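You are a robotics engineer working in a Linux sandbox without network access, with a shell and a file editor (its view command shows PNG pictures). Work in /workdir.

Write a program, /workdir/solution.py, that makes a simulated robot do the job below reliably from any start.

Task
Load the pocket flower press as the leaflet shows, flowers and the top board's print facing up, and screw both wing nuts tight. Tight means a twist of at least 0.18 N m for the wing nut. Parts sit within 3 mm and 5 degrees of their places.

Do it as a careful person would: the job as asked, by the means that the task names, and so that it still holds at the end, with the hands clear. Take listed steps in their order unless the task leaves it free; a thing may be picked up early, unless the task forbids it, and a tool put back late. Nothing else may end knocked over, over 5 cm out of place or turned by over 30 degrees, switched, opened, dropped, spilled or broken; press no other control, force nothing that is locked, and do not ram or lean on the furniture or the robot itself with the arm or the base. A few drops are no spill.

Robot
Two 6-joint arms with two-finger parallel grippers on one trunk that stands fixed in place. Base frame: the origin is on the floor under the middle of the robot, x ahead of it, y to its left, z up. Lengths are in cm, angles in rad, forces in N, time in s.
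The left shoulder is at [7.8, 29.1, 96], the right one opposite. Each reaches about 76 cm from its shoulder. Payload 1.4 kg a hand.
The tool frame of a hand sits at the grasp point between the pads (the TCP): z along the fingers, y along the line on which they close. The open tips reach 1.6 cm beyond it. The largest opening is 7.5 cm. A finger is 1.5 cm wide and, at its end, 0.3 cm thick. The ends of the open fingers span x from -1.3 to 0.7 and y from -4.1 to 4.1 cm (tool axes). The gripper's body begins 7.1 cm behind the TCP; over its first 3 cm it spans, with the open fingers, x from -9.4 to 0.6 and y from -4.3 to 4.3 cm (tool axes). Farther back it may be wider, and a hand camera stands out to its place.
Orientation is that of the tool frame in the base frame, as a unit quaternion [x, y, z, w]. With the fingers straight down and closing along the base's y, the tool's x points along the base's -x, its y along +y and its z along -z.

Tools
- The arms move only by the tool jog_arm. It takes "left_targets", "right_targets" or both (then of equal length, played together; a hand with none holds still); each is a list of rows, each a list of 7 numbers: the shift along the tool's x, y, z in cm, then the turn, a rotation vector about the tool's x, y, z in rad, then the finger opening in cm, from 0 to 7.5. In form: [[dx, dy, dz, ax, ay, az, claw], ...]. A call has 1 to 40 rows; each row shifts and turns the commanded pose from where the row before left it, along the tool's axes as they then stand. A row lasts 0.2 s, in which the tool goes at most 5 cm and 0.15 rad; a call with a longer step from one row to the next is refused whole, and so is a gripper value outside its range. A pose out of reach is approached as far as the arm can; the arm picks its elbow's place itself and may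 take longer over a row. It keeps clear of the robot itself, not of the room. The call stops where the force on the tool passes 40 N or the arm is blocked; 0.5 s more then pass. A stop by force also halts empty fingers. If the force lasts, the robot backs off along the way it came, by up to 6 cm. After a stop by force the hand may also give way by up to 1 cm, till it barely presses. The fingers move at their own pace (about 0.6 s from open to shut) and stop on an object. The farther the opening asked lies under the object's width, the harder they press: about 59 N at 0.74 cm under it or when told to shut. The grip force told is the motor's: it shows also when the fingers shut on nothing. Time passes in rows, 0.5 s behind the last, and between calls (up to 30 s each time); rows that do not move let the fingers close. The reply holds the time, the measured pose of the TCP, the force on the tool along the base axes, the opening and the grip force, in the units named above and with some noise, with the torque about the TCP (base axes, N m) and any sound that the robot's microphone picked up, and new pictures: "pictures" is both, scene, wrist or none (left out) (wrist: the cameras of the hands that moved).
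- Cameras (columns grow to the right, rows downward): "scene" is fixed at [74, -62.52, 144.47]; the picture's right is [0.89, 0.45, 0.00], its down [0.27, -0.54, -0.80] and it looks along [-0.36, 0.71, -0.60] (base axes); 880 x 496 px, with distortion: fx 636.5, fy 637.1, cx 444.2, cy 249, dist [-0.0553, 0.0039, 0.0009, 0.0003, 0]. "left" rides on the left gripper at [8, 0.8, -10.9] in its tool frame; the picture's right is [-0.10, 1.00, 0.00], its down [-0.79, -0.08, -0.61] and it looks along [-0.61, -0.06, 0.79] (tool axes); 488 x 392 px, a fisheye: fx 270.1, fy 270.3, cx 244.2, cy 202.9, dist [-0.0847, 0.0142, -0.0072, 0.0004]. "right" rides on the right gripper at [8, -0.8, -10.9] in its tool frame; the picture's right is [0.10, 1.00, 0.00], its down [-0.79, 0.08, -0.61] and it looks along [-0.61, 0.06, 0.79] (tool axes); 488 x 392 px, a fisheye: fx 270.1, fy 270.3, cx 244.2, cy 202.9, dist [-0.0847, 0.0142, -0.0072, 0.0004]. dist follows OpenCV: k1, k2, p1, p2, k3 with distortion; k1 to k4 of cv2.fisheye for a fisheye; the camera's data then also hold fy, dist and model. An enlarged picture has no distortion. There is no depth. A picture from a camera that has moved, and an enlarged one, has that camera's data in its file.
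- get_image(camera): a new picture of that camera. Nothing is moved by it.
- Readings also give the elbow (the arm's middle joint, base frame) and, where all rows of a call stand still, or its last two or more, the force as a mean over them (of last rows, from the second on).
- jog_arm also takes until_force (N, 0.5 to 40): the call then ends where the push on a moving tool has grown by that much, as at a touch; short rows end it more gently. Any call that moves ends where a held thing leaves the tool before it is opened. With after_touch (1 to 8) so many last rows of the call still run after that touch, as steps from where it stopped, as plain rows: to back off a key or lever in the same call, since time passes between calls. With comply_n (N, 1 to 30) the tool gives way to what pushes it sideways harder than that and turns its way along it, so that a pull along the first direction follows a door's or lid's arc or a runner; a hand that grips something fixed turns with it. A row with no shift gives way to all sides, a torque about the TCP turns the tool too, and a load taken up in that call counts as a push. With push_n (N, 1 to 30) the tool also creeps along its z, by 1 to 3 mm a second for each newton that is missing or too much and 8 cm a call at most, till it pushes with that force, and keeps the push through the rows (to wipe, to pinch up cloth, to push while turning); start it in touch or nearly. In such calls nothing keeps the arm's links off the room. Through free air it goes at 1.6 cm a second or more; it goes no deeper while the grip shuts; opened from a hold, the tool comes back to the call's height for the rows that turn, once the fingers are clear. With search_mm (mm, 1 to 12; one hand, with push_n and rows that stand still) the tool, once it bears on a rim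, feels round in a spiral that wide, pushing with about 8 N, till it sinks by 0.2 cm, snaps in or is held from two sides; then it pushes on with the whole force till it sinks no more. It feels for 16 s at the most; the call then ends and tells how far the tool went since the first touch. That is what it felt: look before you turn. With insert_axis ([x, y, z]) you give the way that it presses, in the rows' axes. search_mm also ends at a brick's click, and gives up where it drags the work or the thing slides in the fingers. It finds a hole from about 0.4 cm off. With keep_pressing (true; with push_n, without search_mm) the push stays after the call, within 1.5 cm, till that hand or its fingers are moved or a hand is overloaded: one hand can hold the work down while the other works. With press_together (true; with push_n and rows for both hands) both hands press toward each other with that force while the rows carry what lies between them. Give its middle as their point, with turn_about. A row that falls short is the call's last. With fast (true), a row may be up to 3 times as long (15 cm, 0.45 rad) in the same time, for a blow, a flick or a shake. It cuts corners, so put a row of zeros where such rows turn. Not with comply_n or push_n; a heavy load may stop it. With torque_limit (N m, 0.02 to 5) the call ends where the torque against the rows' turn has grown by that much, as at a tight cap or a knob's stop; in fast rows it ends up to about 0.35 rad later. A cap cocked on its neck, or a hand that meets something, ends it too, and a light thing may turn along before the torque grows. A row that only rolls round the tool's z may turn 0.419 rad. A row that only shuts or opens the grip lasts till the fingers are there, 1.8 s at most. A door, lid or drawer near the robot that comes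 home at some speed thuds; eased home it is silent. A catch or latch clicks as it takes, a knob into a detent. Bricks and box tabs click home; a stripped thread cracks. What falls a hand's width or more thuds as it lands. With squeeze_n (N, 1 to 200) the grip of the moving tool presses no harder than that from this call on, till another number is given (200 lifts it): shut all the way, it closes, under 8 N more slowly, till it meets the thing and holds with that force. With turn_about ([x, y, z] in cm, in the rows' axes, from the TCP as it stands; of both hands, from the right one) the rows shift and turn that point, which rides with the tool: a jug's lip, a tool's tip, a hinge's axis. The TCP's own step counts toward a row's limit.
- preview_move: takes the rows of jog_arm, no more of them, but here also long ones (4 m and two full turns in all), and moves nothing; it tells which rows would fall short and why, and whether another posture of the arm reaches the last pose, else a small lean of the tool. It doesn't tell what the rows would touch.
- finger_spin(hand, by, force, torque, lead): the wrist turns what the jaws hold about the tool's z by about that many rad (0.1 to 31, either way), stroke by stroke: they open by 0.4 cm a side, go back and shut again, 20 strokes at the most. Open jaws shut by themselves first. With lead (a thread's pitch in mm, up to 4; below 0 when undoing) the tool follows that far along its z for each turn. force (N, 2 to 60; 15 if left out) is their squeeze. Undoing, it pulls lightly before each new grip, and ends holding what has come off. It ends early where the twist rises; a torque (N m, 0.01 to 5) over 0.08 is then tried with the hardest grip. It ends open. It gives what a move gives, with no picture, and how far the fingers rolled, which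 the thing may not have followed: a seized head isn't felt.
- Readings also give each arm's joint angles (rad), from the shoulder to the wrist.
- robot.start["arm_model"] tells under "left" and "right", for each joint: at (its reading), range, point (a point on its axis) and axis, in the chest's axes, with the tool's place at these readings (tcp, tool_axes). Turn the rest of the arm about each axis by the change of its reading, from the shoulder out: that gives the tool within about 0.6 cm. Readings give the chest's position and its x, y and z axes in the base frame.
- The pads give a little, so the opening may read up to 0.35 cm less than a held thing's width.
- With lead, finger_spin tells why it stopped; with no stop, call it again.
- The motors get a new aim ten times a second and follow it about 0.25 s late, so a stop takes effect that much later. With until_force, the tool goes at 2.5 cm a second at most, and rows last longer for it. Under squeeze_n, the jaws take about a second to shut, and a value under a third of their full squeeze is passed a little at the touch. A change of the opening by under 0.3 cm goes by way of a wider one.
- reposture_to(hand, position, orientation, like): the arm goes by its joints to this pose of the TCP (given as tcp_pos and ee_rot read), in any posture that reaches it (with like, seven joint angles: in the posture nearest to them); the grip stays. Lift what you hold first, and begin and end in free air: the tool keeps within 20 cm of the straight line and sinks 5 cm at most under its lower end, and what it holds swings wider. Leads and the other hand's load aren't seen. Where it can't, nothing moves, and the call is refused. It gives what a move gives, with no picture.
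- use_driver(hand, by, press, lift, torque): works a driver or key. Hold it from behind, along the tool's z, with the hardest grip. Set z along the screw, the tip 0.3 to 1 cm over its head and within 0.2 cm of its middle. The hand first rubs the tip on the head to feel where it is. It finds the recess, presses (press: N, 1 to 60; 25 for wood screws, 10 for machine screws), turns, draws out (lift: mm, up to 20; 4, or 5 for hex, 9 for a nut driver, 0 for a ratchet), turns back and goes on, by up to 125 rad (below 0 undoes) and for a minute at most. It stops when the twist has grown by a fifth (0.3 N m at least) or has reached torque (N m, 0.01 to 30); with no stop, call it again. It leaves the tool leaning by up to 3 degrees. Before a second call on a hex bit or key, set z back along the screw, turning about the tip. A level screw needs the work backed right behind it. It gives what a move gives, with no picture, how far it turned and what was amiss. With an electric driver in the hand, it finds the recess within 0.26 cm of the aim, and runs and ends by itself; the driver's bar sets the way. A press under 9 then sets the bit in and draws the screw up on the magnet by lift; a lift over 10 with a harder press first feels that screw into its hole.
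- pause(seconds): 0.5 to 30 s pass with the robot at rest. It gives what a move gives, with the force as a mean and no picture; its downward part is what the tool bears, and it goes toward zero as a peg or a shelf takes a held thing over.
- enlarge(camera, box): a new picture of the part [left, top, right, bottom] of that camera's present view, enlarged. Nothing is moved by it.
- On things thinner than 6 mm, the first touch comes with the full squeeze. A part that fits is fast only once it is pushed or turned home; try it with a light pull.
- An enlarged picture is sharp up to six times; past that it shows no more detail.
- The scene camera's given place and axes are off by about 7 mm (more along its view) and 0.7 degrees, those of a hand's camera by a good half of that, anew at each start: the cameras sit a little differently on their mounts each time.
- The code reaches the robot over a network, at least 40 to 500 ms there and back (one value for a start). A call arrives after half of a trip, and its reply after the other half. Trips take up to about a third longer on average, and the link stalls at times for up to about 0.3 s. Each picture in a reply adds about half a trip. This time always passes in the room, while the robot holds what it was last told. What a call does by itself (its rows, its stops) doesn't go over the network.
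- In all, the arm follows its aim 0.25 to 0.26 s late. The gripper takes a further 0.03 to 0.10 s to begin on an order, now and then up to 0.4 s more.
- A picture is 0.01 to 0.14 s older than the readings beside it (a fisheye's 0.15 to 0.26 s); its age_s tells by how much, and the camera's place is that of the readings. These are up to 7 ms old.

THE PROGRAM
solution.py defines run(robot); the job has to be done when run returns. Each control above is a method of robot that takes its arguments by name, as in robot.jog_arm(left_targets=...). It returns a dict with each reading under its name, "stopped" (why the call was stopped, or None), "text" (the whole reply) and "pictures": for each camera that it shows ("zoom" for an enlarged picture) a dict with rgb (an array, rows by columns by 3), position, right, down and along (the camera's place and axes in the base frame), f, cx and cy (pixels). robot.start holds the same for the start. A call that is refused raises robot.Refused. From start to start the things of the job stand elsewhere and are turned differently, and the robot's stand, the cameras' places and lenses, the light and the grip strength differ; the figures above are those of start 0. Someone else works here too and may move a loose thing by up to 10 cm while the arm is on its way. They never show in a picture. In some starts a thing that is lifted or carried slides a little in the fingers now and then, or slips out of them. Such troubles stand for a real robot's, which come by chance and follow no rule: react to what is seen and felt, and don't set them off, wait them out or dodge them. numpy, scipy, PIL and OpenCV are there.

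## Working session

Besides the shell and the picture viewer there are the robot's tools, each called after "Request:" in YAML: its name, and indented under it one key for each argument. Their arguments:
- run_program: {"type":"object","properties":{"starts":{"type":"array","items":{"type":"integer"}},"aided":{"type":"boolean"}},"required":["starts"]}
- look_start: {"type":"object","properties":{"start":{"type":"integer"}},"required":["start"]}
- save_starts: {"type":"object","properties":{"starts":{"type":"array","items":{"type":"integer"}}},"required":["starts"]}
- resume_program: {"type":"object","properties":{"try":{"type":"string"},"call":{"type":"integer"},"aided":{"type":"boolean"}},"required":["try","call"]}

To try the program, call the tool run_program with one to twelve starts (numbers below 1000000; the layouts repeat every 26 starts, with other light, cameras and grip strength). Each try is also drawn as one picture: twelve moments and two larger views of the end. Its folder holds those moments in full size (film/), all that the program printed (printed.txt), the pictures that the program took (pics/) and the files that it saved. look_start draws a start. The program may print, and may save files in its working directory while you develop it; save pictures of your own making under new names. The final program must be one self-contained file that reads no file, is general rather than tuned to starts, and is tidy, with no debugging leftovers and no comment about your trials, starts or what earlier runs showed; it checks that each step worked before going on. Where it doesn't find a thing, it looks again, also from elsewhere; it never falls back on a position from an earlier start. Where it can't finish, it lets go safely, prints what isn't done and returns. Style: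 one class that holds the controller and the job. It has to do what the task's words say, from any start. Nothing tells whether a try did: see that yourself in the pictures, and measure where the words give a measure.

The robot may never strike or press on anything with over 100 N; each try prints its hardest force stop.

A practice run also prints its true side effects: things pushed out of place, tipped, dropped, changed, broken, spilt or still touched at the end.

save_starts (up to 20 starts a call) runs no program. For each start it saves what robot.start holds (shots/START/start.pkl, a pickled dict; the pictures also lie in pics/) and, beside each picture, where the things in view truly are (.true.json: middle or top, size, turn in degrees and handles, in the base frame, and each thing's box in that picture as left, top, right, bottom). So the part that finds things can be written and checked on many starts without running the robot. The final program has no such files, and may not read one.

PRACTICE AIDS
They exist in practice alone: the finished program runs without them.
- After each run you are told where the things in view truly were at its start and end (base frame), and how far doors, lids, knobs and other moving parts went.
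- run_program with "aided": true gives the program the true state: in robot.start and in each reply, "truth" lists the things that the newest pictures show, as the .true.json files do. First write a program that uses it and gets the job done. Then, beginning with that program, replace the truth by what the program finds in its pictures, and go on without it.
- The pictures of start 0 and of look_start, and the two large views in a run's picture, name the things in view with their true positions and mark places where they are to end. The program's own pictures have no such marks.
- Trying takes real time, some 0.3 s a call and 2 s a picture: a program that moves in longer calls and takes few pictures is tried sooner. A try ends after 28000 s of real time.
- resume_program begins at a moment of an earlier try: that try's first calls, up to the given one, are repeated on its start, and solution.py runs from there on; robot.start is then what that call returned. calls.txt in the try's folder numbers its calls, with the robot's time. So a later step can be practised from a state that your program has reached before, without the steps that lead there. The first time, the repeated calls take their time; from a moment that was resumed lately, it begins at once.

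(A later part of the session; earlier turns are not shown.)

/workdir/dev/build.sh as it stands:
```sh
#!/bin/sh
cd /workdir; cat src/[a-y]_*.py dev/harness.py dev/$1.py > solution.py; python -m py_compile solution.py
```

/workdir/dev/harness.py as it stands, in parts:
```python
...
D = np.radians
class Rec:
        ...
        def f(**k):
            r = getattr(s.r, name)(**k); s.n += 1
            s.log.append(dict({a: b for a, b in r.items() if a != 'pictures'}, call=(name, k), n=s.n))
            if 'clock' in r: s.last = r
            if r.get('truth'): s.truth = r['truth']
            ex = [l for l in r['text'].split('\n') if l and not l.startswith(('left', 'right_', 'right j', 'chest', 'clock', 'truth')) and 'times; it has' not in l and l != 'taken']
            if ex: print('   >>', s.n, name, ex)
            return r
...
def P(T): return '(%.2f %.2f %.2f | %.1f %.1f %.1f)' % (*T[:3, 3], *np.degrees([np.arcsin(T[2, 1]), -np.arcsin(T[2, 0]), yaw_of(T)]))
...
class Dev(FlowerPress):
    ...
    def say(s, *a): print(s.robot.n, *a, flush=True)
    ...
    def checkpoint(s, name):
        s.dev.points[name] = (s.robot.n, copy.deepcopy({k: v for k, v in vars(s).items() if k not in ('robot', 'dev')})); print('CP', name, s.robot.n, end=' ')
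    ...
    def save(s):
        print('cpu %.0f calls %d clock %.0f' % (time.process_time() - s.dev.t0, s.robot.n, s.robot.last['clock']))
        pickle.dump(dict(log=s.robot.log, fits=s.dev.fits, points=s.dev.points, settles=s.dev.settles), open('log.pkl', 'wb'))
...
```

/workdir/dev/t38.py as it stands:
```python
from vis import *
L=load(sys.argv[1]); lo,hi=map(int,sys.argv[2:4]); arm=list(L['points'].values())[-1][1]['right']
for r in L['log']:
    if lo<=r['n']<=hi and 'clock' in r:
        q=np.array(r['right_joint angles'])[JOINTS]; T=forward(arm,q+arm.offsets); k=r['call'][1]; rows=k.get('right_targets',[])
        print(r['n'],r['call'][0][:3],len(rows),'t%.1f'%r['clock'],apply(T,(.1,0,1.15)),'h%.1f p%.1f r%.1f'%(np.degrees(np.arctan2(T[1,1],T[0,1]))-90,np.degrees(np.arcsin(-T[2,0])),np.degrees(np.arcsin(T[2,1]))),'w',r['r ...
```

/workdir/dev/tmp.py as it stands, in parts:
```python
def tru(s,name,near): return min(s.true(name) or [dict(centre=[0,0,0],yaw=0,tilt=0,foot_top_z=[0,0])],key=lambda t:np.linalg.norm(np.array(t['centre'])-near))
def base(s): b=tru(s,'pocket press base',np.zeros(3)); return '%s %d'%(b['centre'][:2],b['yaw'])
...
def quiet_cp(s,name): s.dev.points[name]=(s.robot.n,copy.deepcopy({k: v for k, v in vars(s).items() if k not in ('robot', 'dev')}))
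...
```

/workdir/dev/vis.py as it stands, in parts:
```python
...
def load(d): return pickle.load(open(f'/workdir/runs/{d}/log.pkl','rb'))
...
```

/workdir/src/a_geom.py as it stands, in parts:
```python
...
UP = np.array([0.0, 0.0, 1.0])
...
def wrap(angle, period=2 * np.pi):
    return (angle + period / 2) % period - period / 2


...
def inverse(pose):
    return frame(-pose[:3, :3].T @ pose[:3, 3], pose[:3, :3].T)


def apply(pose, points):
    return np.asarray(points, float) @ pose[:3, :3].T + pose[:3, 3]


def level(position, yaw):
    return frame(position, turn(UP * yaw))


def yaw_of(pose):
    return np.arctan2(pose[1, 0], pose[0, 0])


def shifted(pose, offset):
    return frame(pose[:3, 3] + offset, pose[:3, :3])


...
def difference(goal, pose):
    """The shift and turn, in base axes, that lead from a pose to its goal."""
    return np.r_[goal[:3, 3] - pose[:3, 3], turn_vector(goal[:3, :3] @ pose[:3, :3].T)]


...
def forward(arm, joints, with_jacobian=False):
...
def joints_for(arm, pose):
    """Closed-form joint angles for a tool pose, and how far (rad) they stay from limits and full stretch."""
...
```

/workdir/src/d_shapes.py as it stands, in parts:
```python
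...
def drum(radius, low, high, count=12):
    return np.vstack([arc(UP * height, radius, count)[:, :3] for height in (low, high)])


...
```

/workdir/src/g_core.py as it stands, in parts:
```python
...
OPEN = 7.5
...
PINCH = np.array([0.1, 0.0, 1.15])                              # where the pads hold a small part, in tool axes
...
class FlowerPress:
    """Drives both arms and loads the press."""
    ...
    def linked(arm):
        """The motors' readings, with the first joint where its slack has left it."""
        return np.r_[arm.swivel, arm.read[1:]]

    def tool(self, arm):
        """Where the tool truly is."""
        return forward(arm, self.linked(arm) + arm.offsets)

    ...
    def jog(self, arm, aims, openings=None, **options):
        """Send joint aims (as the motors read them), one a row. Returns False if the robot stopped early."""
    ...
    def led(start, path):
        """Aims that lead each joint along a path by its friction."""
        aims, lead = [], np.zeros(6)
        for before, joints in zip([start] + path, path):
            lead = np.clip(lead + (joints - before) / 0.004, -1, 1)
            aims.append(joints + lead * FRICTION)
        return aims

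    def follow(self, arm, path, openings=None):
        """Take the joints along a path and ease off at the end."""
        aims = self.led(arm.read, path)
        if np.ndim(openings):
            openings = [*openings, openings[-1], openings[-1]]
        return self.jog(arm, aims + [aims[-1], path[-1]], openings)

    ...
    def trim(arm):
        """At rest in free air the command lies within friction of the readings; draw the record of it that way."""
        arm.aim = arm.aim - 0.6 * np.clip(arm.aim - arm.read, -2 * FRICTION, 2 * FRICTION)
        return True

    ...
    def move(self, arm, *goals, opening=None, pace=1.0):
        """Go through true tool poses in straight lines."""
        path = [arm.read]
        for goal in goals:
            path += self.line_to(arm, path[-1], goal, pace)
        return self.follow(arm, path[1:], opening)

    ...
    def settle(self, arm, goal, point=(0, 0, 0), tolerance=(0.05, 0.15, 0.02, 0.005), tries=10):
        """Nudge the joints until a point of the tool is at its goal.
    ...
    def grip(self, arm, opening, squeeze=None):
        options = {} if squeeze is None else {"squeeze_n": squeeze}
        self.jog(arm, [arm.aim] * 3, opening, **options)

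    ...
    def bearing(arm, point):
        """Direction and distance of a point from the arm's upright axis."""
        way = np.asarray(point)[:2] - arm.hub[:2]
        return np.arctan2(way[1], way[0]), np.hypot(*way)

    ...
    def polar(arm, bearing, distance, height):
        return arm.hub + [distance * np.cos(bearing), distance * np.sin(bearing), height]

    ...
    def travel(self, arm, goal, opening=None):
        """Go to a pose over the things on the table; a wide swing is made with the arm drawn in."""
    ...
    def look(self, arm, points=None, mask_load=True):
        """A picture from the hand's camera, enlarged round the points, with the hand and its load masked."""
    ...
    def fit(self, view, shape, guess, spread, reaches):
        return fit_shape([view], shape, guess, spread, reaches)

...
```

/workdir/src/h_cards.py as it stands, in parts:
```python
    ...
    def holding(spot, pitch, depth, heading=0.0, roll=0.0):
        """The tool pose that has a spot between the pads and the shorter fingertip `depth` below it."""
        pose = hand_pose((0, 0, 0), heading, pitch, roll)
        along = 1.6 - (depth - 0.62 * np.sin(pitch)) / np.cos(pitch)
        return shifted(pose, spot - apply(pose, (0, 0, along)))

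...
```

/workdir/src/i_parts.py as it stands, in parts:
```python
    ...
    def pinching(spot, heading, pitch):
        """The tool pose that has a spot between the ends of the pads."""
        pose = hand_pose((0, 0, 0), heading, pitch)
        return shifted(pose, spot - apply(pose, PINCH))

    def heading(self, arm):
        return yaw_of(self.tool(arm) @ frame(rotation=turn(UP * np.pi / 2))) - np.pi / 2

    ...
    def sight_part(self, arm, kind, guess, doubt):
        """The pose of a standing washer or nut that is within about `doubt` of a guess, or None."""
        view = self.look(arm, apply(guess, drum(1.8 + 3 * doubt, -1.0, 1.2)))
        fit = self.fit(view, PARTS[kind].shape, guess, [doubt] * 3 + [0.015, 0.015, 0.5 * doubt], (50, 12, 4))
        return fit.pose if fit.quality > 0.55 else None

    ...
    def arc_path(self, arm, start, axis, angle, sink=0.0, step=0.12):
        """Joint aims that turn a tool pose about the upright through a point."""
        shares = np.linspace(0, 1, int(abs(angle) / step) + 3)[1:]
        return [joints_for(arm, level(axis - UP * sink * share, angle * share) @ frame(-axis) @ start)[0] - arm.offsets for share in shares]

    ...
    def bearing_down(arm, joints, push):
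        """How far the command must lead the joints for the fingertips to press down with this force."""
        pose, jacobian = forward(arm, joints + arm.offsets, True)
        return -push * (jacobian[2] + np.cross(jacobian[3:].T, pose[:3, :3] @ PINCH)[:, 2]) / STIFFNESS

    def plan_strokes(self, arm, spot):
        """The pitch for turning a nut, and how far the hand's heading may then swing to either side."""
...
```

```bash
cd /workdir/dev; python t38.py 025_start2 457 475; python t38.py 025_start2 484 484;python t38.py 025_start2 506 506; echo; python t38.py 023_start2 475 479;  python t38.py 023_start2 493 494; echo; python t38.py 024_start2 460 462; python t38.py 024_start2 474 488;python t38.py 024_start2 495 500
```

```text
457 jog 4 t842.0 [46.28  1.07 81.24] h25.4 p20.0 r-0.4 w 5.48 0.1 [3.1, 1.7, -0.3] [0.0, 0.07, -0.04]
459 jog 3 t843.7 [46.63  1.08 81.41] h25.0 p20.7 r-0.9 w 5.48 0.0 [0.5, -0.2, -0.1] [-0.01, 0.04, 0.02]
460 jog 3 t845.0 [46.81  1.22 81.45] h25.0 p21.2 r-0.8 w 5.48 0.0 [-2.4, -2.8, -1.2] [-0.02, -0.01, 0.01]
461 jog 3 t846.7 [46.77  1.19 81.44] h25.1 p21.1 r-0.9 w 1.88 60.5 [-1.3, -1.3, 0.3] [0.09, -0.03, -0.06]
462 jog 3 t848.0 [46.55  1.18 81.15] h25.4 p20.6 r-0.9 w 1.88 60.5 [3.3, 2.8, 16.2] [0.06, -0.01, -0.04]
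463 jog 5 t849.8 [46.49  1.14 81.17] h10.4 p20.2 r-1.2 w 1.88 59.9 [-2.8, -2.8, 15.9] [0.11, -0.08, 0.27]
464 jog 3 t851.1 [46.66  1.19 81.41] h10.6 p20.5 r-1.1 w 1.88 60.6 [-4.2, -3.9, -0.5] [0.05, -0.04, 0.01]
465 jog 3 t853.5 [46.81  1.01 81.41] h10.2 p20.5 r-1.1 w 5.48 0.0 [0.2, -0.8, 1.2] [-0.02, -0.01, -0.03]
466 jog 17 t857.6 [46.73  1.16 81.83] h-259.8 p20.8 r-0.0 w 5.48 0.1 [-6.2, -4.8, 0.1] [0.0, -0.06, -0.03]
468 jog 4 t859.5 [46.49  1.17 81.62] h-246.6 p21.5 r-2.1 w 5.48 0.1 [5.2, 3.1, -0.3] [-0.06, -0.03, 0.02]
469 jog 3 t860.9 [46.44  1.01 82.05] h-245.8 p20.9 r-0.7 w 5.48 0.2 [-8.0, -5.2, -0.9] [-0.01, -0.04, 0.0]
470 jog 3 t862.2 [46.3   1.02 81.4 ] h-244.8 p20.7 r-0.2 w 5.48 0.0 [-4.3, -3.5, -1.1] [0.01, -0.05, -0.01]
471 jog 3 t863.7 [46.46  1.13 81.33] h-244.8 p20.8 r-0.7 w 3.23 59.9 [-6.3, -3.2, 0.3] [0.03, -0.06, 0.04]
472 jog 3 t865.0 [46.38  1.06 81.03] h-244.7 p20.5 r-0.8 w 3.23 59.9 [3.9, 2.3, 16.8] [-0.19, 0.42, 0.03]
473 jog 4 t866.6 [46.3   0.97 80.98] h-246.3 p20.4 r-0.7 w 3.23 59.4 [5.6, 3.0, 16.2] [-0.23, 0.49, 0.08]
474 jog 4 t868.2 [46.32  0.99 80.97] h-248.5 p20.5 r-0.8 w 3.23 60.2 [4.5, 2.9, 15.0] [-0.22, 0.48, 0.07]
475 jog 4 t869.8 [46.32  0.96 80.96] h-249.9 p20.5 r-0.6 w 3.23 59.9 [1.8, 0.1, 15.3] [0.01, 0.11, 0.05]
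484 jog 4 t884.4 [46.38  1.02 80.93] h-267.8 p20.5 r-0.8 w 3.23 60.5 [2.5, 0.8, 15.2] [0.13, -0.2, 0.1]
506 jog 4 t920.2 [46.41  1.09 80.99] h87.8 p20.9 r-0.7 w 3.23 60.0 [3.8, 1.9, 15.3] [-0.03, 0.24, 0.11]

Traceback (most recent call last):
  File "/workdir/dev/t38.py", line 2, in <module>
    L=load(sys.argv[1]); lo,hi=map(int,sys.argv[2:4]); arm=list(L['points'].values())[-1][1]['right']
                                                           ~~~~~~~~~~~~~~~~~~~~~~~~~~^^^^
IndexError: list index out of range
Traceback (most recent call last):
  File "/workdir/dev/t38.py", line 2, in <module>
    L=load(sys.argv[1]); lo,hi=map(int,sys.argv[2:4]); arm=list(L['points'].values())[-1][1]['right']
                                                           ~~~~~~~~~~~~~~~~~~~~~~~~~~^^^^
IndexError: list index out of range
Traceback (most recent call last):
  File "/workdir/dev/t38.py", line 2, in <module>
    L=load(sys.argv[1]); lo,hi=map(int,sys.argv[2:4]); arm=list(L['points'].values())[-1][1]['right']
                                                           ~~~~~~~~~~~~~~~~~~~~~~~~~~^^^^
IndexError: list index out of range
Traceback (most recent call last):
  File "/workdir/dev/t38.py", line 2, in <module>
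    L=load(sys.argv[1]); lo,hi=map(int,sys.argv[2:4]); arm=list(L['points'].values())[-1][1]['right']
                                                           ~~~~~~~~~~~~~~~~~~~~~~~~~~^^^^
IndexError: list index out of range
Traceback (most recent call last):
  File "/workdir/dev/t38.py", line 2, in <module>
    L=load(sys.argv[1]); lo,hi=map(int,sys.argv[2:4]); arm=list(L['points'].values())[-1][1]['right']
                                                           ~~~~~~~~~~~~~~~~~~~~~~~~~~^^^^
IndexError: list index out of range
```

```bash
cd /workdir/dev; sed -i "s/arm=list(L\['points'\].values())\[-1\]\[1\]\['right'\]/arm=list((L['points'] or load(sys.argv[4])['points']).values())[-1][1]['right']/" t38.py;  python t38.py 023_start2 470 479 022_start2;  python t38.py 023_start2 493 494 022_start2; echo; python t38.py 024_start2 460 462 022_start2; python t38.py 024_start2 474 488 022_start2;python t38.py 024_start2 495 500 022_start2; echo;  python t38.py 022_start2 451 456
```

```text
470 jog 3 t853.7 [46.38  0.91 81.25] h-0.6 p19.3 r0.2 w 1.22 60.0 [-0.7, -1.4, 16.1] [-0.13, -0.06, 0.13]
471 jog 5 t855.4 [46.57  0.96 81.53] h-0.6 p20.0 r0.4 w 1.22 60.0 [2.6, 2.1, 4.7] [-0.18, 0.11, 0.0]
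472 jog 3 t857.4 [46.65  0.97 81.59] h-0.8 p20.0 r0.5 w 5.45 0.1 [-2.4, -1.6, 0.2] [0.0, -0.02, 0.01]
473 jog 17 t861.5 [46.68  0.95 81.67] h89.3 p17.9 r0.1 w 5.45 0.1 [1.1, 0.7, 0.1] [-0.03, 0.01, 0.01]
475 jog 3 t863.6 [46.66  0.93 81.67] h89.3 p17.8 r0.1 w 3.23 60.4 [-0.9, -0.9, 0.0] [-0.04, -0.05, -0.04]
476 jog 3 t864.9 [46.56  0.79 81.33] h89.3 p17.5 r0.3 w 3.23 59.9 [2.9, 3.0, 17.4] [-0.07, 0.39, 0.0]
477 jog 3 t866.3 [46.57  0.72 81.28] h85.8 p17.7 r-0.1 w 3.23 59.8 [4.7, 2.6, 16.4] [0.05, 0.28, 0.33]
478 jog 3 t867.6 [46.56  0.65 81.31] h80.3 p17.6 r-0.1 w 3.23 60.2 [-0.3, 0.1, 14.8] [0.12, -0.24, 0.25]
479 jog 3 t869.0 [46.5   0.81 81.34] h75.9 p17.5 r-0.3 w 3.23 60.2 [3.0, 1.3, 15.2] [0.03, -0.02, 0.37]
493 jog 3 t887.6 [46.71  0.61 81.29] h1.5 p18.7 r-1.6 w 3.23 59.8 [-2.1, -3.2, 15.8] [-0.27, -0.01, 0.26]
494 jog 5 t889.3 [47.01  0.56 81.57] h1.3 p19.3 r-1.6 w 3.23 60.6 [-2.0, -1.0, 3.6] [-0.11, -0.01, -0.06]

460 jog 3 t845.4 [46.72  1.37 81.59] h24.8 p21.2 r-0.5 w 1.22 60.0 [1.2, 1.8, -0.2] [0.03, 0.07, -0.05]
461 jog 5 t847.1 [46.21  0.98 80.99] h24.7 p19.7 r-0.8 w 1.22 59.6 [-1.8, -1.7, 21.7] [0.29, -0.12, -0.02]
462 jog 4 t848.6 [46.1   0.94 80.88] h22.7 p19.3 r-1.0 w 1.22 60.1 [-2.3, -4.2, 24.0] [0.21, -0.11, 0.11]
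474 jog 4 t867.1 [46.15  1.07 81.  ] h-8.4 p20.0 r-1.7 w 1.22 60.5 [-2.3, -3.8, 24.3] [0.22, -0.13, 0.13]
475 jog 6 t869.1 [46.59  1.2  81.47] h-8.6 p21.1 r-0.8 w 1.22 59.7 [-1.2, -1.8, 3.2] [-0.04, -0.06, -0.08]
476 jog 3 t870.6 [46.27  0.94 81.2 ] h-8.6 p20.6 r-1.4 w 5.51 0.0 [1.8, 0.1, 2.7] [0.02, 0.04, 0.0]
477 jog 4 t872.1 [46.35  0.86 81.23] h-8.8 p20.7 r-0.8 w 5.51 0.0 [-6.6, -5.1, -1.1] [-0.03, -0.06, -0.07]
479 jog 3 t874.0 [46.72  1.19 81.91] h-5.2 p21.6 r-0.6 w 5.51 0.2 [-1.6, -1.9, -1.4] [0.08, 0.04, 0.01]
480 jog 3 t875.7 [46.7   1.12 81.9 ] h-5.1 p21.6 r-0.8 w 1.22 59.8 [-2.6, -2.8, 0.0] [0.07, -0.04, 0.03]
481 jog 5 t877.4 [46.16  1.09 81.41] h-4.7 p20.5 r-1.3 w 1.22 59.5 [-0.8, 0.2, 22.0] [0.08, -0.07, 0.02]
482 jog 4 t879.0 [46.18  1.07 81.38] h-5.4 p20.1 r-1.8 w 1.22 60.0 [-3.0, -3.8, 23.5] [0.13, -0.11, 0.22]
483 jog 4 t880.5 [46.2   1.02 81.35] h-6.9 p20.3 r-2.0 w 1.22 60.5 [-1.8, -2.4, 24.2] [0.1, -0.06, 0.27]
484 jog 4 t882.0 [46.19  1.04 81.32] h-8.9 p20.2 r-1.9 w 1.22 60.0 [-2.0, -2.8, 23.0] [0.08, -0.09, 0.28]
485 jog 4 t883.6 [46.13  1.09 81.29] h-10.7 p20.0 r-2.1 w 1.22 60.1 [-1.7, -2.5, 23.4] [0.09, -0.06, 0.25]
486 jog 4 t885.1 [46.16  1.13 81.37] h-12.9 p20.3 r-2.0 w 1.22 59.6 [-2.4, -2.4, 23.2] [0.06, -0.1, 0.23]
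487 jog 4 t886.6 [46.2   0.99 81.31] h-14.9 p20.3 r-2.2 w 1.22 60.0 [-1.4, -1.8, 23.8] [0.08, -0.12, 0.19]
488 jog 6 t888.5 [46.55  1.2  81.83] h-14.9 p21.0 r-1.4 w 1.22 60.2 [1.6, 0.0, 4.2] [0.03, -0.08, -0.08]
495 jog 3 t898.1 [46.97  0.98 82.04] h-8.3 p20.6 r-0.0 w 1.22 59.6 [0.5, 0.0, 0.8] [-0.06, -0.04, 0.01]
496 jog 5 t899.9 [46.25  0.66 80.77] h-8.0 p18.8 r-1.5 w 1.22 60.1 [-3.8, -2.5, 26.8] [0.07, -0.27, -0.05]
497 jog 4 t901.9 [46.9   1.21 82.03] h-10.1 p20.3 r-0.3 w 1.22 59.8 [-6.4, -4.3, 2.3] [0.13, -0.14, 0.07]
498 jog 4 t903.5 [46.86  1.22 81.98] h-12.1 p20.1 r-0.2 w 1.22 60.4 [-4.5, -3.8, 2.9] [-0.13, -0.06, 0.1]
499 jog 4 t905.0 [46.85  1.25 81.92] h-14.4 p20.1 r-0.3 w 1.22 59.9 [-5.6, -5.5, 2.4] [-0.01, 0.01, 0.16]
500 jog 4 t906.5 [46.84  1.37 82.04] h-17.3 p20.1 r-0.4 w 1.22 60.3 [-5.8, -6.1, 2.8] [0.01, 0.02, 0.09]

451 jog 3 t827.7 [46.66  1.13 81.6 ] h88.6 p19.2 r0.7 w 5.54 0.0 [3.2, 1.7, 0.5] [0.03, 0.0, -0.04]
452 jog 3 t829.5 [46.57  1.04 81.64] h88.6 p19.0 r0.9 w 1.22 59.5 [4.1, 3.3, 0.4] [-0.04, 0.0, -0.02]
453 jog 3 t830.9 [46.51  0.95 81.38] h88.7 p18.8 r1.0 w 1.22 59.5 [3.7, 2.5, 16.6] [-0.08, 0.14, 0.0]
454 jog 16 t837.3 [46.76  1.17 81.64] h24.5 p19.6 r0.3 w 1.22 60.4 [1.3, 0.8, 0.4] [0.01, 0.02, -0.14]
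455 jog 3 t838.6 [46.81  1.22 81.7 ] h24.4 p19.7 r0.3 w 1.22 60.0 [1.1, 0.1, 0.7] [-0.04, 0.07, -0.05]
456 jog 3 t840.1 [46.63  1.08 81.45] h24.4 p19.3 r0.2 w 5.48 0.0 [2.4, 1.6, 0.2] [0.0, 0.03, -0.02]
```

```bash
cd /workdir; cat > dev/e12.py <<'E'
def regrip(s,arm,nut,h,pitch,up):
    b=s.bearing(arm,nut[:3,3])[0]; h0=b+wrap(s.heading(arm)-b)
    s.follow(arm,s.arc_path(arm,s.pinching(nut[:3,3]+UP*(up+.1),h0,pitch),nut[:3,3],h-h0)); s.trim(arm)
    nut=s.sight_part(arm,'nut',nut,.25); t=tru(s,'wing nut',nut[:3,3]); s.say('nut',P(nut),t['yaw'],base(s))
    h=h+wrap(yaw_of(nut)-h,np.pi/2); r=s.settle(arm,s.pinching(nut[:3,3]+UP*up,h,pitch),PINCH,(.1,.15,.025,.04),6)
    s.grip(arm,0,200); s.say('grip',r,arm.width,apply(s.tool(arm),PINCH)-nut[:3,3]); return nut
def sweep(s,arm,nut,seqs,push=0):
    rest=arm.read; h0=s.heading(arm); T0=s.tool(arm); off=rest-s.linked(arm); prev=rest; c=0
    if push: s.jog(arm,[rest+s.bearing_down(arm,rest,push*share) for share in (0.5,1,1)])
    for step,n,lim in seqs:
        out=[]
        for _ in range(n):
            c+=step
            j=s.arc_path(arm,T0,nut[:3,3],D(c))[-1]+off
            aim=s.led(prev,[j])[0]; prev=j
            s.jog(arm,[aim+s.bearing_down(arm,j,push)]*4,pictures='wrist')
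            out.append('%d:%.1f/%.2f n%d b%d'%(c,np.degrees(wrap(s.heading(arm)-h0))-c,arm.twist,tru(s,'wing nut',nut[:3,3])['yaw'],tru(s,'pocket press base',nut[:3,3])['yaw']))
            if abs(arm.twist)>lim: break
        print(*out,sep=' | ')
    s.jog(arm,[arm.read]*3); s.grip(arm,5.5)
def run(robot):
    s=Dev(robot,'022_start2','a19')
    try:
        arm=s.right; nut=s.nut; L=s.left; s.trim(arm)
        s.move(arm,shifted(s.tool(arm),UP*.8)); s.trim(arm)
        pr=level((42.5,6.2,78.2),D(-50)); g=pr@s.holding(np.array([-4.5,0,1.6]),D(42),.7)
        s.travel(L,shifted(g,UP*5),OPEN); s.move(L,g,pace=.5); s.settle(L,g,tolerance=(.2,.2,.03,.03),tries=4); s.grip(L,0,40); s.say('left',L.width)
        pitch,sw=s.plan_strokes(arm,nut[:3,3])
        nut=regrip(s,arm,nut,D(25),pitch,.3); rel=inverse(s.tool(arm))@nut
        s.follow(arm,s.arc_path(arm,s.tool(arm),nut[:3,3],D(-18))); nut=s.tool(arm)@rel; s.grip(arm,5.5)
        nut=regrip(s,arm,nut,yaw_of(nut)+np.pi/2,pitch,.45); rel=inverse(s.tool(arm))@nut; s.nut=nut; s.checkpoint('tips')
        sweep(s,arm,nut,[(-2,25,.4),(2,12,9),(-2,30,.9)])
    except Unfinished as e: s.say('UNFINISHED',e)
    finally: s.save()
E
cat dev/lib3.py dev/e12.py > dev/tmp.py; dev/build.sh tmp
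cd dev; python - <<'E'
from vis import *
exec(open('../src/g_core.py').read()+open('../src/i_parts.py').read())
arm=load('022_start2')['points']['a19'][1]['right']
for d in (45,51,56,60):
  for p in (20,35):
    T=FlowerPress.pinching(FlowerPress.polar(arm,.6,d,82),.6,np.radians(p)); j,m=joints_for(arm,T)
    print(d,p,'m%.2f'%m,*[ '%d: %.2f cm %.1f deg |'%(f,np.linalg.norm((e:=difference(forward(arm,j+FlowerPress.bearing_down(arm,j,f)),T))[:3]),np.degrees(np.linalg.norm(e[3:]))) for f in (17,25,32)])
E
```

```text
45 20 m0.97 17: 7.29 cm 12.5 deg | 25: 10.57 cm 18.3 deg | 32: 13.35 cm 23.5 deg |
45 35 m1.09 17: 10.42 cm 19.2 deg | 25: 15.01 cm 28.2 deg | 32: 18.84 cm 36.1 deg |
51 20 m0.79 17: 8.32 cm 13.4 deg | 25: 12.06 cm 19.7 deg | 32: 15.23 cm 25.2 deg |
51 35 m1.30 17: 11.42 cm 20.1 deg | 25: 16.41 cm 29.6 deg | 32: 20.55 cm 37.9 deg |
56 20 m0.09 17: 9.17 cm 14.1 deg | 25: 13.29 cm 20.7 deg | 32: 16.78 cm 26.5 deg |
56 35 m1.04 17: 12.36 cm 20.9 deg | 25: 17.73 cm 30.7 deg | 32: 22.16 cm 39.3 deg |
60 20 m-0.53 17: 11.65 cm 14.1 deg | 25: 15.83 cm 20.7 deg | 32: 19.40 cm 26.6 deg |
60 35 m0.49 17: 13.14 cm 21.5 deg | 25: 18.83 cm 31.6 deg | 32: 23.51 cm 40.5 deg |
```

Request:
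resume_program:
  try: "022_start2"
  call: 456
  aided: true

```text
start 2: the program ran to its end; ended at 981 s after 84 calls; force stops 0; side effects: pp daisy is still touched; pp vent1 is still touched; pp top is still touched; picture: runs/026_start2/film.png
truly, at the start (base frame, cm): pocket press base middle [43.1, 6.4, 78.9], turned -46.0 degrees; fern blotter middle [60.9, -2.6, 77.8], turned -42.0 degrees; vent card middle [49.5, 12.4, 77.8], turned -48.0 degrees; daisy blotter middle [35.5, 31.0, 77.8], turned -34.0 degrees; vent card middle [32.2, 2.6, 77.8], turned -46.0 degrees; top board middle [43.9, 37.9, 78.1], turned -49.0 degrees; thick washer middle [51.3, -12.6, 78.0], turned -58.0 degrees; thick washer middle [54.3, -17.3, 78.0], turned -58.0 degrees; wing nut middle [55.1, -10.2, 77.7], turned -58.0 degrees; wing nut middle [58.1, -15.0, 77.7], turned -58.0 degrees; paper cup middle [30.9, 49.4, 80.5], turned 135.0 degrees; drying rest middle [35.5, 31.0, 76.8], turned -34.0 degrees; petal card middle [44.2, 51.2, 76.1], turned 133.0 degrees; drying rest middle [43.9, 37.9, 76.8], turned -49.0 degrees; waxed sheet middle [26.9, 24.0, 76.0], turned 135.0 degrees; ruled pad middle [3.3, 56.9, 76.2], turned 138.0 degrees
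truly, at the end (base frame, cm): pocket press base middle [42.5, 6.1, 78.9], turned -51.0 degrees; fern blotter middle [42.5, 6.1, 78.4], turned -51.0 degrees; vent card middle [42.6, 6.1, 78.8], turned -51.0 degrees; daisy blotter middle [42.5, 6.0, 79.2], turned -51.0 degrees; vent card middle [42.5, 6.1, 79.6], turned -50.0 degrees; top board middle [42.5, 6.0, 80.3], turned -51.0 degrees; thick washer middle [46.7, 1.0, 80.9], turned -43.0 degrees; thick washer middle [38.4, 11.2, 81.0], turned -28.0 degrees; wing nut middle [46.7, 0.9, 82.1], turned -77.0 degrees; wing nut middle [57.9, -14.9, 77.7], turned -57.0 degrees; drying rest middle [32.2, 2.6, 76.8], turned -46.0 degrees; drying rest middle [49.5, 12.4, 76.8], turned -48.0 degrees; drying rest middle [60.9, -2.6, 76.8], turned -42.0 degrees; peg board middle [54.6, -13.8, 77.0], turned -57.0 degrees; waxed sheet middle [26.9, 24.0, 76.0], turned 135.0 degrees; drying rest middle [35.5, 31.0, 76.8], turned -34.0 degrees
460 left 5.18
462 nut (46.96 1.18 81.71 | 0.5 0.5 24.2) 25.0 [42.6, 6.2] -51
464 grip True 1.22 [0.05 0.   0.29]
468 nut (46.63 1.09 81.72 | -0.2 0.9 7.3) 8.0 [42.6, 6.2] -51
471 grip True 3.23 [ 0.06 -0.06  0.35]
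CP tips 471 -2:0.4/0.08 n6 b-51 | -4:0.4/0.09 n4 b-51 | -6:0.7/0.07 n3 b-51 | -8:0.7/0.08 n1 b-51 | -10:0.6/0.07 n-1 b-51 | -12:0.4/0.08 n-4 b-51 | -14:0.9/0.13 n-5 b-51 | -16:0.4/0.13 n-8 b-51 | -18:0.5/0.07 n-10 b-51 | -20:0.6/0.11 n-12 b-51 | -22:0.7/0.11 n-13 b-51 | -24:0.9/0.12 n-15 b-51 | -26:0.4/0.12 n-18 b-51 | -28:0.4/0.06 n-20 b-51 | -30:0.6/0.09 n-21 b-51 | -32:0.8/0.13 n-23 b-51 | -34:0.9/0.14 n-25 b-51 | -36:0.6/0.12 n-27 b-51 | -38:0.8/0.13 n-29 b-51 | -40:0.6/0.12 n-31 b-51 | -42:0.9/0.11 n-33 b-51 | -44:0.9/0.15 n-35 b-51 | -46:0.8/0.10 n-37 b-51 | -48:0.8/0.08 n-39 b-51 | -50:0.8/0.11 n-41 b-51
-48:-0.1/-0.11 n-40 b-51 | -46:-0.1/-0.10 n-38 b-51 | -44:-0.0/-0.09 n-36 b-51 | -42:0.1/-0.10 n-34 b-51 | -40:0.1/-0.09 n-32 b-51 | -38:-0.1/-0.08 n-30 b-51 | -36:-0.1/-0.11 n-28 b-51 | -34:-0.1/-0.11 n-27 b-51 | -32:-0.1/-0.07 n-25 b-51 | -30:-0.3/-0.08 n-23 b-51 | -28:0.0/-0.10 n-21 b-51 | -26:-0.0/-0.13 n-19 b-51
-28:0.6/0.07 n-20 b-51 | -30:0.8/0.10 n-21 b-51 | -32:0.6/0.13 n-24 b-51 | -34:0.6/0.10 n-25 b-51 | -36:0.6/0.13 n-27 b-51 | -38:0.7/0.11 n-29 b-51 | -40:0.8/0.12 n-31 b-51 | -42:0.6/0.10 n-33 b-51 | -44:0.7/0.12 n-35 b-51 | -46:0.8/0.13 n-37 b-51 | -48:0.9/0.13 n-39 b-51 | -50:0.8/0.11 n-41 b-51 | -52:0.8/0.16 n-43 b-51 | -54:0.8/0.10 n-45 b-51 | -56:0.8/0.10 n-47 b-51 | -58:0.6/0.12 n-49 b-51 | -60:0.7/0.13 n-51 b-51 | -62:0.8/0.11 n-53 b-51 | -64:0.7/0.10 n-55 b-51 | -66:0.7/0.10 n-57 b-51 | -68:0.8/0.15 n-59 b-51 | -70:0.9/0.10 n-61 b-51 | -72:0.9/0.13 n-63 b-51 | -74:0.9/0.10 n-65 b-51 | -76:0.9/0.11 n-67 b-51 | -78:0.7/0.09 n-69 b-51 | -80:0.7/0.12 n-71 b-51 | -82:0.7/0.12 n-73 b-51 | -84:0.6/0.11 n-75 b-51 | -86:0.8/0.15 n-77 b-51
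cpu 2 calls 540 clock 981
```

```bash
cd /workdir; python - <<'E'
s=open('dev/e12.py').read()
s=s[:s.index('def run')]
s=s.replace("out.append('%d:%.1f/%.2f n%d b%d'%(c,np.degrees(wrap(s.heading(arm)-h0))-c,arm.twist,tru(s,'wing nut',nut[:3,3])['yaw'],tru(s,'pocket press base',nut[:3,3])['yaw']))","out.append('%d:%.1f/%.2f'%(c,np.degrees(wrap(s.heading(arm)-h0))-c,arm.twist))").replace(",pictures='wrist'","")
s=s.replace("s.say('nut',P(nut),t['yaw'],base(s))","s.say('nut',P(nut),t['yaw'],t['foot_top_z'],base(s),'top',tru(s,'top board',nut[:3,3])['foot_top_z'])").replace("; s.say('grip',r,arm.width,apply(s.tool(arm),PINCH)-nut[:3,3])","; print(arm.width,end=' ')")
s=s.replace("s.jog(arm,[arm.read]*3); s.grip(arm,5.5)","tw=arm.twist; s.jog(arm,[arm.read]*3); s.grip(arm,5.5); return tw")
s+='''
def run(robot):
    s=Dev(robot,'026_start2','tips')
    try:
        arm=s.right; nut=s.nut; pitch,sw=s.plan_strokes(arm,nut[:3,3]); b=s.bearing(arm,nut[:3,3])[0]
        for k in range(9):
            rel=inverse(s.tool(arm))@nut
            tw=sweep(s,arm,nut,[(-10,9,.9)]); nut=s.tool(arm)@rel
            h=b+sw+wrap(yaw_of(nut)-b-sw+np.pi/4-.15,np.pi/2)-np.pi/4+.15
            nut=regrip(s,arm,nut,h,pitch,.3 if k%2==0 else .45); s.nut=nut; quiet_cp(s,'s%d'%k)
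            if tw>.9: break
    except Unfinished as e: s.say('UNFINISHED',e)
    finally: s.save()
'''
open('dev/e13.py','w').write(s)
E
cat dev/lib3.py dev/e13.py > dev/tmp.py; dev/build.sh tmp
```

```text
(no output)
```

Request:
resume_program:
  try: "026_start2"
  call: 471
  aided: true

```text
start 2: the program crashed; ended at 892 s after 13 calls; force stops 0; side effects: pp daisy is still touched; pp vent1 is still touched; pp top is still touched; picture: runs/027_start2/film.png
truly, at the start (base frame, cm): pocket press base middle [43.1, 6.4, 78.9], turned -46.0 degrees; fern blotter middle [60.9, -2.6, 77.8], turned -42.0 degrees; vent card middle [49.5, 12.4, 77.8], turned -48.0 degrees; daisy blotter middle [35.5, 31.0, 77.8], turned -34.0 degrees; vent card middle [32.2, 2.6, 77.8], turned -46.0 degrees; top board middle [43.9, 37.9, 78.1], turned -49.0 degrees; thick washer middle [51.3, -12.6, 78.0], turned -58.0 degrees; thick washer middle [54.3, -17.3, 78.0], turned -58.0 degrees; wing nut middle [55.1, -10.2, 77.7], turned -58.0 degrees; wing nut middle [58.1, -15.0, 77.7], turned -58.0 degrees; paper cup middle [30.9, 49.4, 80.5], turned 135.0 degrees; drying rest middle [35.5, 31.0, 76.8], turned -34.0 degrees; petal card middle [44.2, 51.2, 76.1], turned 133.0 degrees; drying rest middle [43.9, 37.9, 76.8], turned -49.0 degrees; waxed sheet middle [26.9, 24.0, 76.0], turned 135.0 degrees; ruled pad middle [3.3, 56.9, 76.2], turned 138.0 degrees
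truly, at the end (base frame, cm): pocket press base middle [42.5, 6.1, 78.9], turned -51.0 degrees; fern blotter middle [42.5, 6.2, 78.4], turned -51.0 degrees; vent card middle [42.6, 6.2, 78.8], turned -51.0 degrees; daisy blotter middle [42.5, 6.1, 79.2], turned -51.0 degrees; vent card middle [42.5, 6.1, 79.6], turned -51.0 degrees; top board middle [42.5, 6.1, 80.3], turned -51.0 degrees; thick washer middle [46.6, 1.0, 80.9], turned -43.0 degrees; thick washer middle [38.5, 11.2, 81.0], turned -28.0 degrees; wing nut middle [46.7, 1.0, 82.1], turned -80.0 degrees; wing nut middle [57.9, -14.9, 77.7], turned -57.0 degrees; drying rest middle [32.2, 2.6, 76.8], turned -46.0 degrees; drying rest middle [49.5, 12.4, 76.8], turned -48.0 degrees; drying rest middle [60.9, -2.6, 76.8], turned -42.0 degrees; peg board middle [54.6, -13.8, 77.0], turned -57.0 degrees; waxed sheet middle [26.9, 24.0, 76.0], turned 135.0 degrees; drying rest middle [35.5, 31.0, 76.8], turned -34.0 degrees
-10:0.2/0.10 | -20:0.6/0.08 | -30:1.0/0.14 | -40:0.9/0.14 | -50:0.6/0.11 | -60:1.1/0.13 | -70:0.8/0.15 | -80:1.3/0.14 | -90:1.2/0.14
cpu 0 calls 484 clock 892
Traceback (most recent call last):
  File "solution.py", line 1513, in run
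    nut=regrip(s,arm,nut,h,pitch,.3 if k%2==0 else .45); s.nut=nut; quiet_cp(s,'s%d'%k)
  File "solution.py", line 1487, in regrip
    nut=s.sight_part(arm,'nut',nut,.25); t=tru(s,'wing nut',nut[:3,3]); s.say('nut',P(nut),t['yaw'],t['foot_top_z'],base(s),'top',tru(s,'top board',nut[:3,3])['foot_top_z'])
                                                            ~~~^^^^^^
TypeError: 'NoneType' object is not subscriptable
```

```bash
cd /workdir/dev; python t38.py 027_start2 479 484 026_start2; python fits.py 027_start2 2 1 484
```

```text
479 jog 5 t882.8 [46.71  0.93 82.04] h18.8 p21.5 r-0.8 w 3.23 60.3 [-3.8, -3.3, -0.1] [-0.21, -0.11, 0.14]
480 jog 5 t884.6 [46.76  0.9  82.07] h8.8 p21.9 r-0.8 w 3.23 60.1 [-0.1, 0.0, 0.1] [-0.38, -0.04, 0.14]
481 jog 3 t886.0 [46.78  0.86 82.08] h8.9 p22.0 r-0.9 w 3.23 60.2 [-2.6, -2.0, -0.4] [-0.19, -0.01, 0.01]
482 jog 3 t887.5 [46.78  0.85 82.08] h9.0 p22.0 r-1.0 w 5.54 0.0 [-0.3, 0.1, 0.0] [0.05, -0.02, -0.04]
483 jog 17 t891.6 [47.06  0.9  82.04] h-260.8 p18.4 r-0.3 w 5.54 0.1 [4.7, 3.7, 0.5] [-0.02, 0.03, -0.01]
```

View /workdir/dev/a.png

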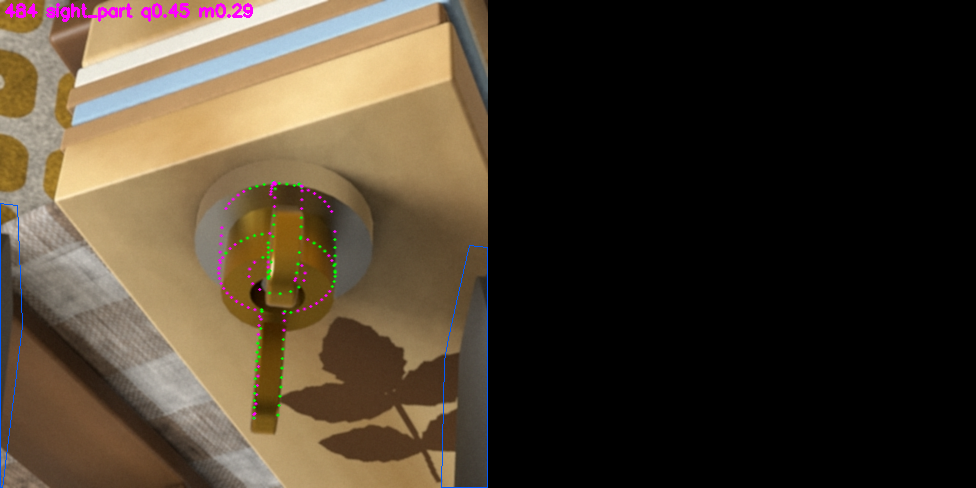

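```bash
cd /workdir; python - <<'E'
s=open('dev/e13.py').read()
s=s.replace("nut=s.sight_part(arm,'nut',nut,.25);","v=s.look(arm,apply(nut,drum(2.4,-1,1.2))); f=s.fit(v,nut_shape,nut,[.2,.2,.05,.01,.01,.1],(30,10,4)); print('q%.2f'%f.quality,end=' '); nut=f.pose if f.quality>.5 else nut;")
open('dev/e13.py','w').write(s)
E
cat dev/lib3.py dev/e13.py > dev/tmp.py; dev/build.sh tmp; cat dev/t30.py; cd dev; python t30.py
```

```text
from vis import *
from kin import things,start
print({t['name'] for t in things(0)})
for i in range(26):
    s=start(i); T=things(i); A={h:arm_geometry(s['arm_model'][h],np.array(s['chest position'])) for h in('left','right')}
    hub={h:A[h].points[0][:2] for h in A}
    b=[t for t in T if t['name']=='pocket press base'][0]; c=np.array(b['centre'][:2]); y=np.radians(b['yaw']); u=np.array([np.cos(y),np.sin(y)])*6.6
    d=lambda p:'%2.0f/%2.0f'%tuple(np.linalg.norm(p-hub[h]) for h in hub)
    W={tuple(np.round(t['centre'][:2])):t for t in T if 'washer' in t['name']}.values(); N={tuple(np.round(t['centre'][:2])):t for t in T if 'nut' in t['name'] and 'board' not in t['name']}.values()
    bear=lambda p,h:np.degrees(np.arctan2(*(p-hub[h])[::-1]))
    print('%2d'%i,'base',np.round(c),'%4.0f'%b['yaw'],'bolts',d(c-u),d(c+u),'wash',*[d(np.array(t['centre'][:2])) for t in W],'nuts',*[d(np.array(t['centre'][:2]))+' y%4.0f b%3.0f/%3.0f'%(t['yaw'],bear(np.array(t['centre'][:2]),'left'),bear(np.array(t['centre'][:2]),'right')) for t in N])
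print(hub); print(A['right'].limits)
{'thick washer', 'fern blotter', 'peg board', 'top board', 'vent card', 'wing nut', 'pocket press base', 'drying rest', 'waxed sheet', 'daisy blotter', 'paper cup'}
 0 base [43.  8.]  -52 bolts 37/55 49/53 wash 56/44 62/47 nuts 55/48 y -30 b-41/ 29 61/51 y -30 b-40/ 24
 1 base [41.  3.]  -37 bolts 37/47 51/49 wash 70/45 75/50 nuts 68/47 y -24 b-47/ 13 73/52 y -24 b-45/  9
 2 base [43.  6.]  -46 bolts 38/52 50/52 wash 62/49 68/50 nuts 63/53 y -58 b-39/ 22 69/54 y -58 b-41/ 16
 3 base [45.  0.]  -41 bolts 42/49 56/51 wash 68/45 73/47 nuts 68/48 y 115 b-46/ 13 74/51 y -64 b-47/  7
 4 base [40.  4.]  -50 bolts 37/50 49/49 wash 63/42 69/44 nuts 64/46 y -56 b-46/ 18 69/48 y -56 b-47/ 11
 5 base [44.  1.]  -45 bolts 42/49 55/50 wash 64/44 69/46 nuts 65/48 y -56 b-45/ 18 70/50 y -56 b-45/ 12
 6 base [47. 19.]  -42 bolts 37/65 48/64 wash 52/54 58/55 nuts 53/58 y -38 b-29/ 37 58/59 y -38 b-30/ 32
 7 base [46.  4.]  -48 bolts 42/53 54/53 wash 66/50 71/51 nuts 67/54 y -61 b-40/ 18 73/55 y -61 b-42/ 12
 8 base [43.  8.]  -50 bolts 37/54 49/53 wash 61/48 67/49 nuts 62/52 y -54 b-40/ 23 68/53 y -54 b-41/ 17
 9 base [47.  4.]  -54 bolts 42/54 54/53 wash 67/47 73/51 nuts 66/51 y -33 b-43/ 17 72/54 y -33 b-42/ 12
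10 base [43.  8.]  -46 bolts 37/53 49/53 wash 62/47 67/49 nuts 63/52 y -57 b-40/ 22 68/53 y -57 b-42/ 16
11 base [45. -3.]  -46 bolts 44/47 58/49 wash 72/47 77/51 nuts 71/51 y -48 b-46/ 10 77/54 y -48 b-46/  5
12 base [41.  4.]  -47 bolts 37/49 50/49 wash 61/41 67/45 nuts 61/45 y -39 b-46/ 21 66/48 y -39 b-46/ 15
13 base [41.  4.]  -47 bolts 37/50 50/50 wash 62/42 68/45 nuts 62/46 y -49 b-46/ 20 68/49 y -49 b-46/ 13
14 base [42.  3.]  -48 bolts 39/49 52/49 wash 60/41 66/42 nuts 61/45 y -60 b-46/ 21 66/46 y -60 b-47/ 14
15 base [44.  6.]  -37 bolts 38/52 52/54 wash 60/46 66/49 nuts 60/50 y -35 b-41/ 25 65/53 y -35 b-40/ 20
16 base [42.  2.]  -38 bolts 40/47 53/50 wash 63/43 69/46 nuts 63/47 y -50 b-45/ 19 69/50 y -50 b-45/ 13
17 base [43.  6.]  -44 bolts 38/52 51/53 wash 65/48 70/49 nuts 66/52 y -63 b-41/ 18 71/53 y -63 b-43/ 12
18 base [42.  2.]  -46 bolts 39/48 52/49 wash 65/45 71/47 nuts 66/49 y -52 b-45/ 17 71/51 y -52 b-45/ 11
19 base [44.  7.]  -34 bolts 38/52 51/55 wash 61/45 65/50 nuts 58/48 y -11 b-42/ 26 63/51 y-179 b-41/ 21
20 base [42.  2.]  -49 bolts 40/49 52/49 wash 59/41 64/42 nuts 59/45 y -55 b-46/ 23 65/47 y -55 b-46/ 16
21 base [41.  4.]  -44 bolts 37/49 50/49 wash 61/41 67/44 nuts 60/45 y -37 b-47/ 21 66/48 y -37 b-46/ 16
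22 base [41.  3.]  -35 bolts 38/47 51/50 wash 62/42 68/44 nuts 62/46 y -49 b-46/ 19 68/48 y -49 b-46/ 13
23 base [49.  3.]  -39 bolts 44/53 57/56 wash 65/46 70/50 nuts 63/50 y -29 b-43/ 20 69/53 y -29 b-42/ 16
24 base [42.  1.]  137 bolts 53/49 40/47 wash 61/43 67/45 nuts 62/47 y -54 b-44/ 21 67/49 y -54 b-45/ 15
25 base [46.  6.]  -46 bolts 40/54 53/54 wash 62/45 67/50 nuts 61/48 y -24 b-43/ 23 66/52 y -24 b-41/ 19
{'left': array([ 6., 30.]), 'right': array([  6., -30.])}
[[-2.58  3.02]
 [-1.54  2.06]
 [ 0.03  3.05]
 [-1.54  1.54]
 [ 0.03  3.11]
 [-2.06  2.06]]
```

Request:
resume_program:
  try: "026_start2"
  call: 471
  aided: true

```text
start 2: the program ran to its end; ended at 1143 s after 163 calls; force stops 0; side effects: pp daisy is still touched; pp vent1 is still touched; pp top is still touched; picture: runs/028_start2/film.png
truly, at the start (base frame, cm): pocket press base middle [43.1, 6.4, 78.9], turned -46.0 degrees; fern blotter middle [60.9, -2.6, 77.8], turned -42.0 degrees; vent card middle [49.5, 12.4, 77.8], turned -48.0 degrees; daisy blotter middle [35.5, 31.0, 77.8], turned -34.0 degrees; vent card middle [32.2, 2.6, 77.8], turned -46.0 degrees; top board middle [43.9, 37.9, 78.1], turned -49.0 degrees; thick washer middle [51.3, -12.6, 78.0], turned -58.0 degrees; thick washer middle [54.3, -17.3, 78.0], turned -58.0 degrees; wing nut middle [55.1, -10.2, 77.7], turned -58.0 degrees; wing nut middle [58.1, -15.0, 77.7], turned -58.0 degrees; paper cup middle [30.9, 49.4, 80.5], turned 135.0 degrees; drying rest middle [35.5, 31.0, 76.8], turned -34.0 degrees; petal card middle [44.2, 51.2, 76.1], turned 133.0 degrees; drying rest middle [43.9, 37.9, 76.8], turned -49.0 degrees; waxed sheet middle [26.9, 24.0, 76.0], turned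 135.0 degrees; ruled pad middle [3.3, 56.9, 76.2], turned 138.0 degrees
truly, at the end (base frame, cm): pocket press base middle [42.5, 6.1, 78.9], turned -51.0 degrees; fern blotter middle [42.5, 6.1, 78.4], turned -51.0 degrees; vent card middle [42.6, 6.1, 78.8], turned -51.0 degrees; daisy blotter middle [42.4, 6.1, 79.2], turned -51.0 degrees; vent card middle [42.5, 6.1, 79.6], turned -50.0 degrees; top board middle [42.5, 6.1, 80.3], turned -50.0 degrees; thick washer middle [46.7, 1.0, 80.9], turned -42.0 degrees; thick washer middle [38.4, 11.1, 81.0], turned -27.0 degrees; wing nut middle [46.7, 1.0, 82.1], turned -61.0 degrees; wing nut middle [57.9, -14.9, 77.7], turned -57.0 degrees; drying rest middle [32.2, 2.6, 76.8], turned -46.0 degrees; drying rest middle [49.5, 12.4, 76.8], turned -48.0 degrees; peg board middle [54.6, -13.8, 77.0], turned -57.0 degrees; drying rest middle [60.9, -2.6, 76.8], turned -42.0 degrees; waxed sheet middle [26.9, 24.0, 76.0], turned 135.0 degrees; press leaflet middle [71.3, 16.8, 88.4], turned -35.0 degrees
-10:0.4/0.10 | -20:0.7/0.08 | -30:0.8/0.13 | -40:1.0/0.12 | -50:1.0/0.12 | -60:1.0/0.13 | -70:1.0/0.16 | -80:1.0/0.14 | -90:1.2/0.14
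q0.31 484 nut (46.90 0.79 81.73 | 0.8 -0.2 -81.3) -80.0 [81.1, 83.0] [42.5, 6.1] -51 top [79.7, 80.8]
1.19    >> 500 jog_arm ['stopped in row 4 (right hand): the held thing left the tool; the commanded pose is now the measured one']
-10:0.2/0.17 | -20:0.3/0.11 | -30:0.6/0.15 | -40:0.4/0.10 | -50:0.5/0.13 | -60:0.3/0.11 | -70:0.5/0.14 | -80:1.0/0.21 | -90:1.4/-0.05
q0.19 504 nut (47.55 -1.37 82.16 | 4.2 -0.4 -171.0) -151.0 [81.1, 83.0] [42.6, 6.3] -51 top [79.7, 80.8]
0.0 -10:0.3/0.08 | -20:0.1/0.03 | -30:0.1/0.06 | -40:-0.0/0.05 | -50:0.2/0.06 | -60:0.1/0.05 | -70:-0.0/0.03 | -80:0.1/0.02 | -90:-0.1/0.05
q0.21 520 nut (47.70 -1.73 82.10 | 4.2 -0.0 99.1) -65.0 [81.3, 83.3] [41.6, 4.9] -54 top [79.8, 81.1]
0.0 -10:0.3/0.05 | -20:0.3/0.06 | -30:0.3/0.04 | -40:0.2/0.01 | -50:0.1/0.03 | -60:0.2/0.05 | -70:0.3/0.07 | -80:0.7/0.05 | -90:0.1/0.07
q0.17 540 nut (47.12 -3.67 81.90 | 1.3 2.0 9.2) -61.0 [81.1, 83.0] [42.5, 6.0] -51 top [79.7, 80.8]
0.0 -10:0.1/0.02 | -20:0.1/0.06 | -30:0.0/0.05 | -40:-0.1/0.05 | -50:-0.1/0.07 | -60:0.0/0.06 | -70:0.1/0.05 | -80:0.0/0.06 | -90:-0.0/0.05
q0.16 557 nut (47.10 -4.35 81.55 | 0.7 1.4 -80.7) -61.0 [81.1, 83.0] [42.5, 6.0] -51 top [79.7, 80.8]
0.0 -10:0.3/0.03 | -20:0.1/0.06 | -30:-0.2/0.06 | -40:0.1/0.08 | -50:-0.1/0.04 | -60:0.2/0.08 | -70:-0.0/0.04 | -80:0.1/0.10 | -90:-0.0/0.05
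q0.18 573 nut (47.12 -4.67 81.29 | 0.8 1.2 -170.5) -61.0 [81.1, 83.0] [42.5, 6.0] -51 top [79.7, 80.8]
0.0 -10:-0.0/0.03 | -20:0.3/0.04 | -30:-0.2/0.04 | -40:0.0/0.04 | -50:0.3/0.08 | -60:0.2/0.06 | -70:0.3/0.06 | -80:-0.0/0.04 | -90:0.2/0.05
q0.16 591 nut (47.14 -4.84 81.26 | 0.8 1.0 99.8) -61.0 [81.1, 83.0] [42.5, 6.0] -51 top [79.7, 80.8]
0.0 -10:0.3/0.02 | -20:0.1/0.07 | -30:-0.0/0.03 | -40:-0.1/0.07 | -50:0.3/0.04 | -60:-0.0/0.03 | -70:-0.0/0.05 | -80:0.3/0.05 | -90:-0.0/0.05
q0.20 607 nut (47.35 -5.11 81.19 | 0.7 0.8 10.0) -61.0 [81.1, 83.0] [42.5, 6.1] -51 top [79.7, 80.8]
0.0 -10:0.1/0.04 | -20:0.1/0.05 | -30:0.0/0.05 | -40:-0.2/0.08 | -50:0.1/0.02 | -60:0.1/0.02 | -70:-0.1/0.06 | -80:0.0/0.10 | -90:0.1/0.01
q0.18 627 nut (47.54 -5.26 81.25 | 0.9 1.0 -79.9) -61.0 [81.1, 83.0] [42.5, 6.1] -51 top [79.7, 80.8]
0.0 cpu 3 calls 634 clock 1143
```

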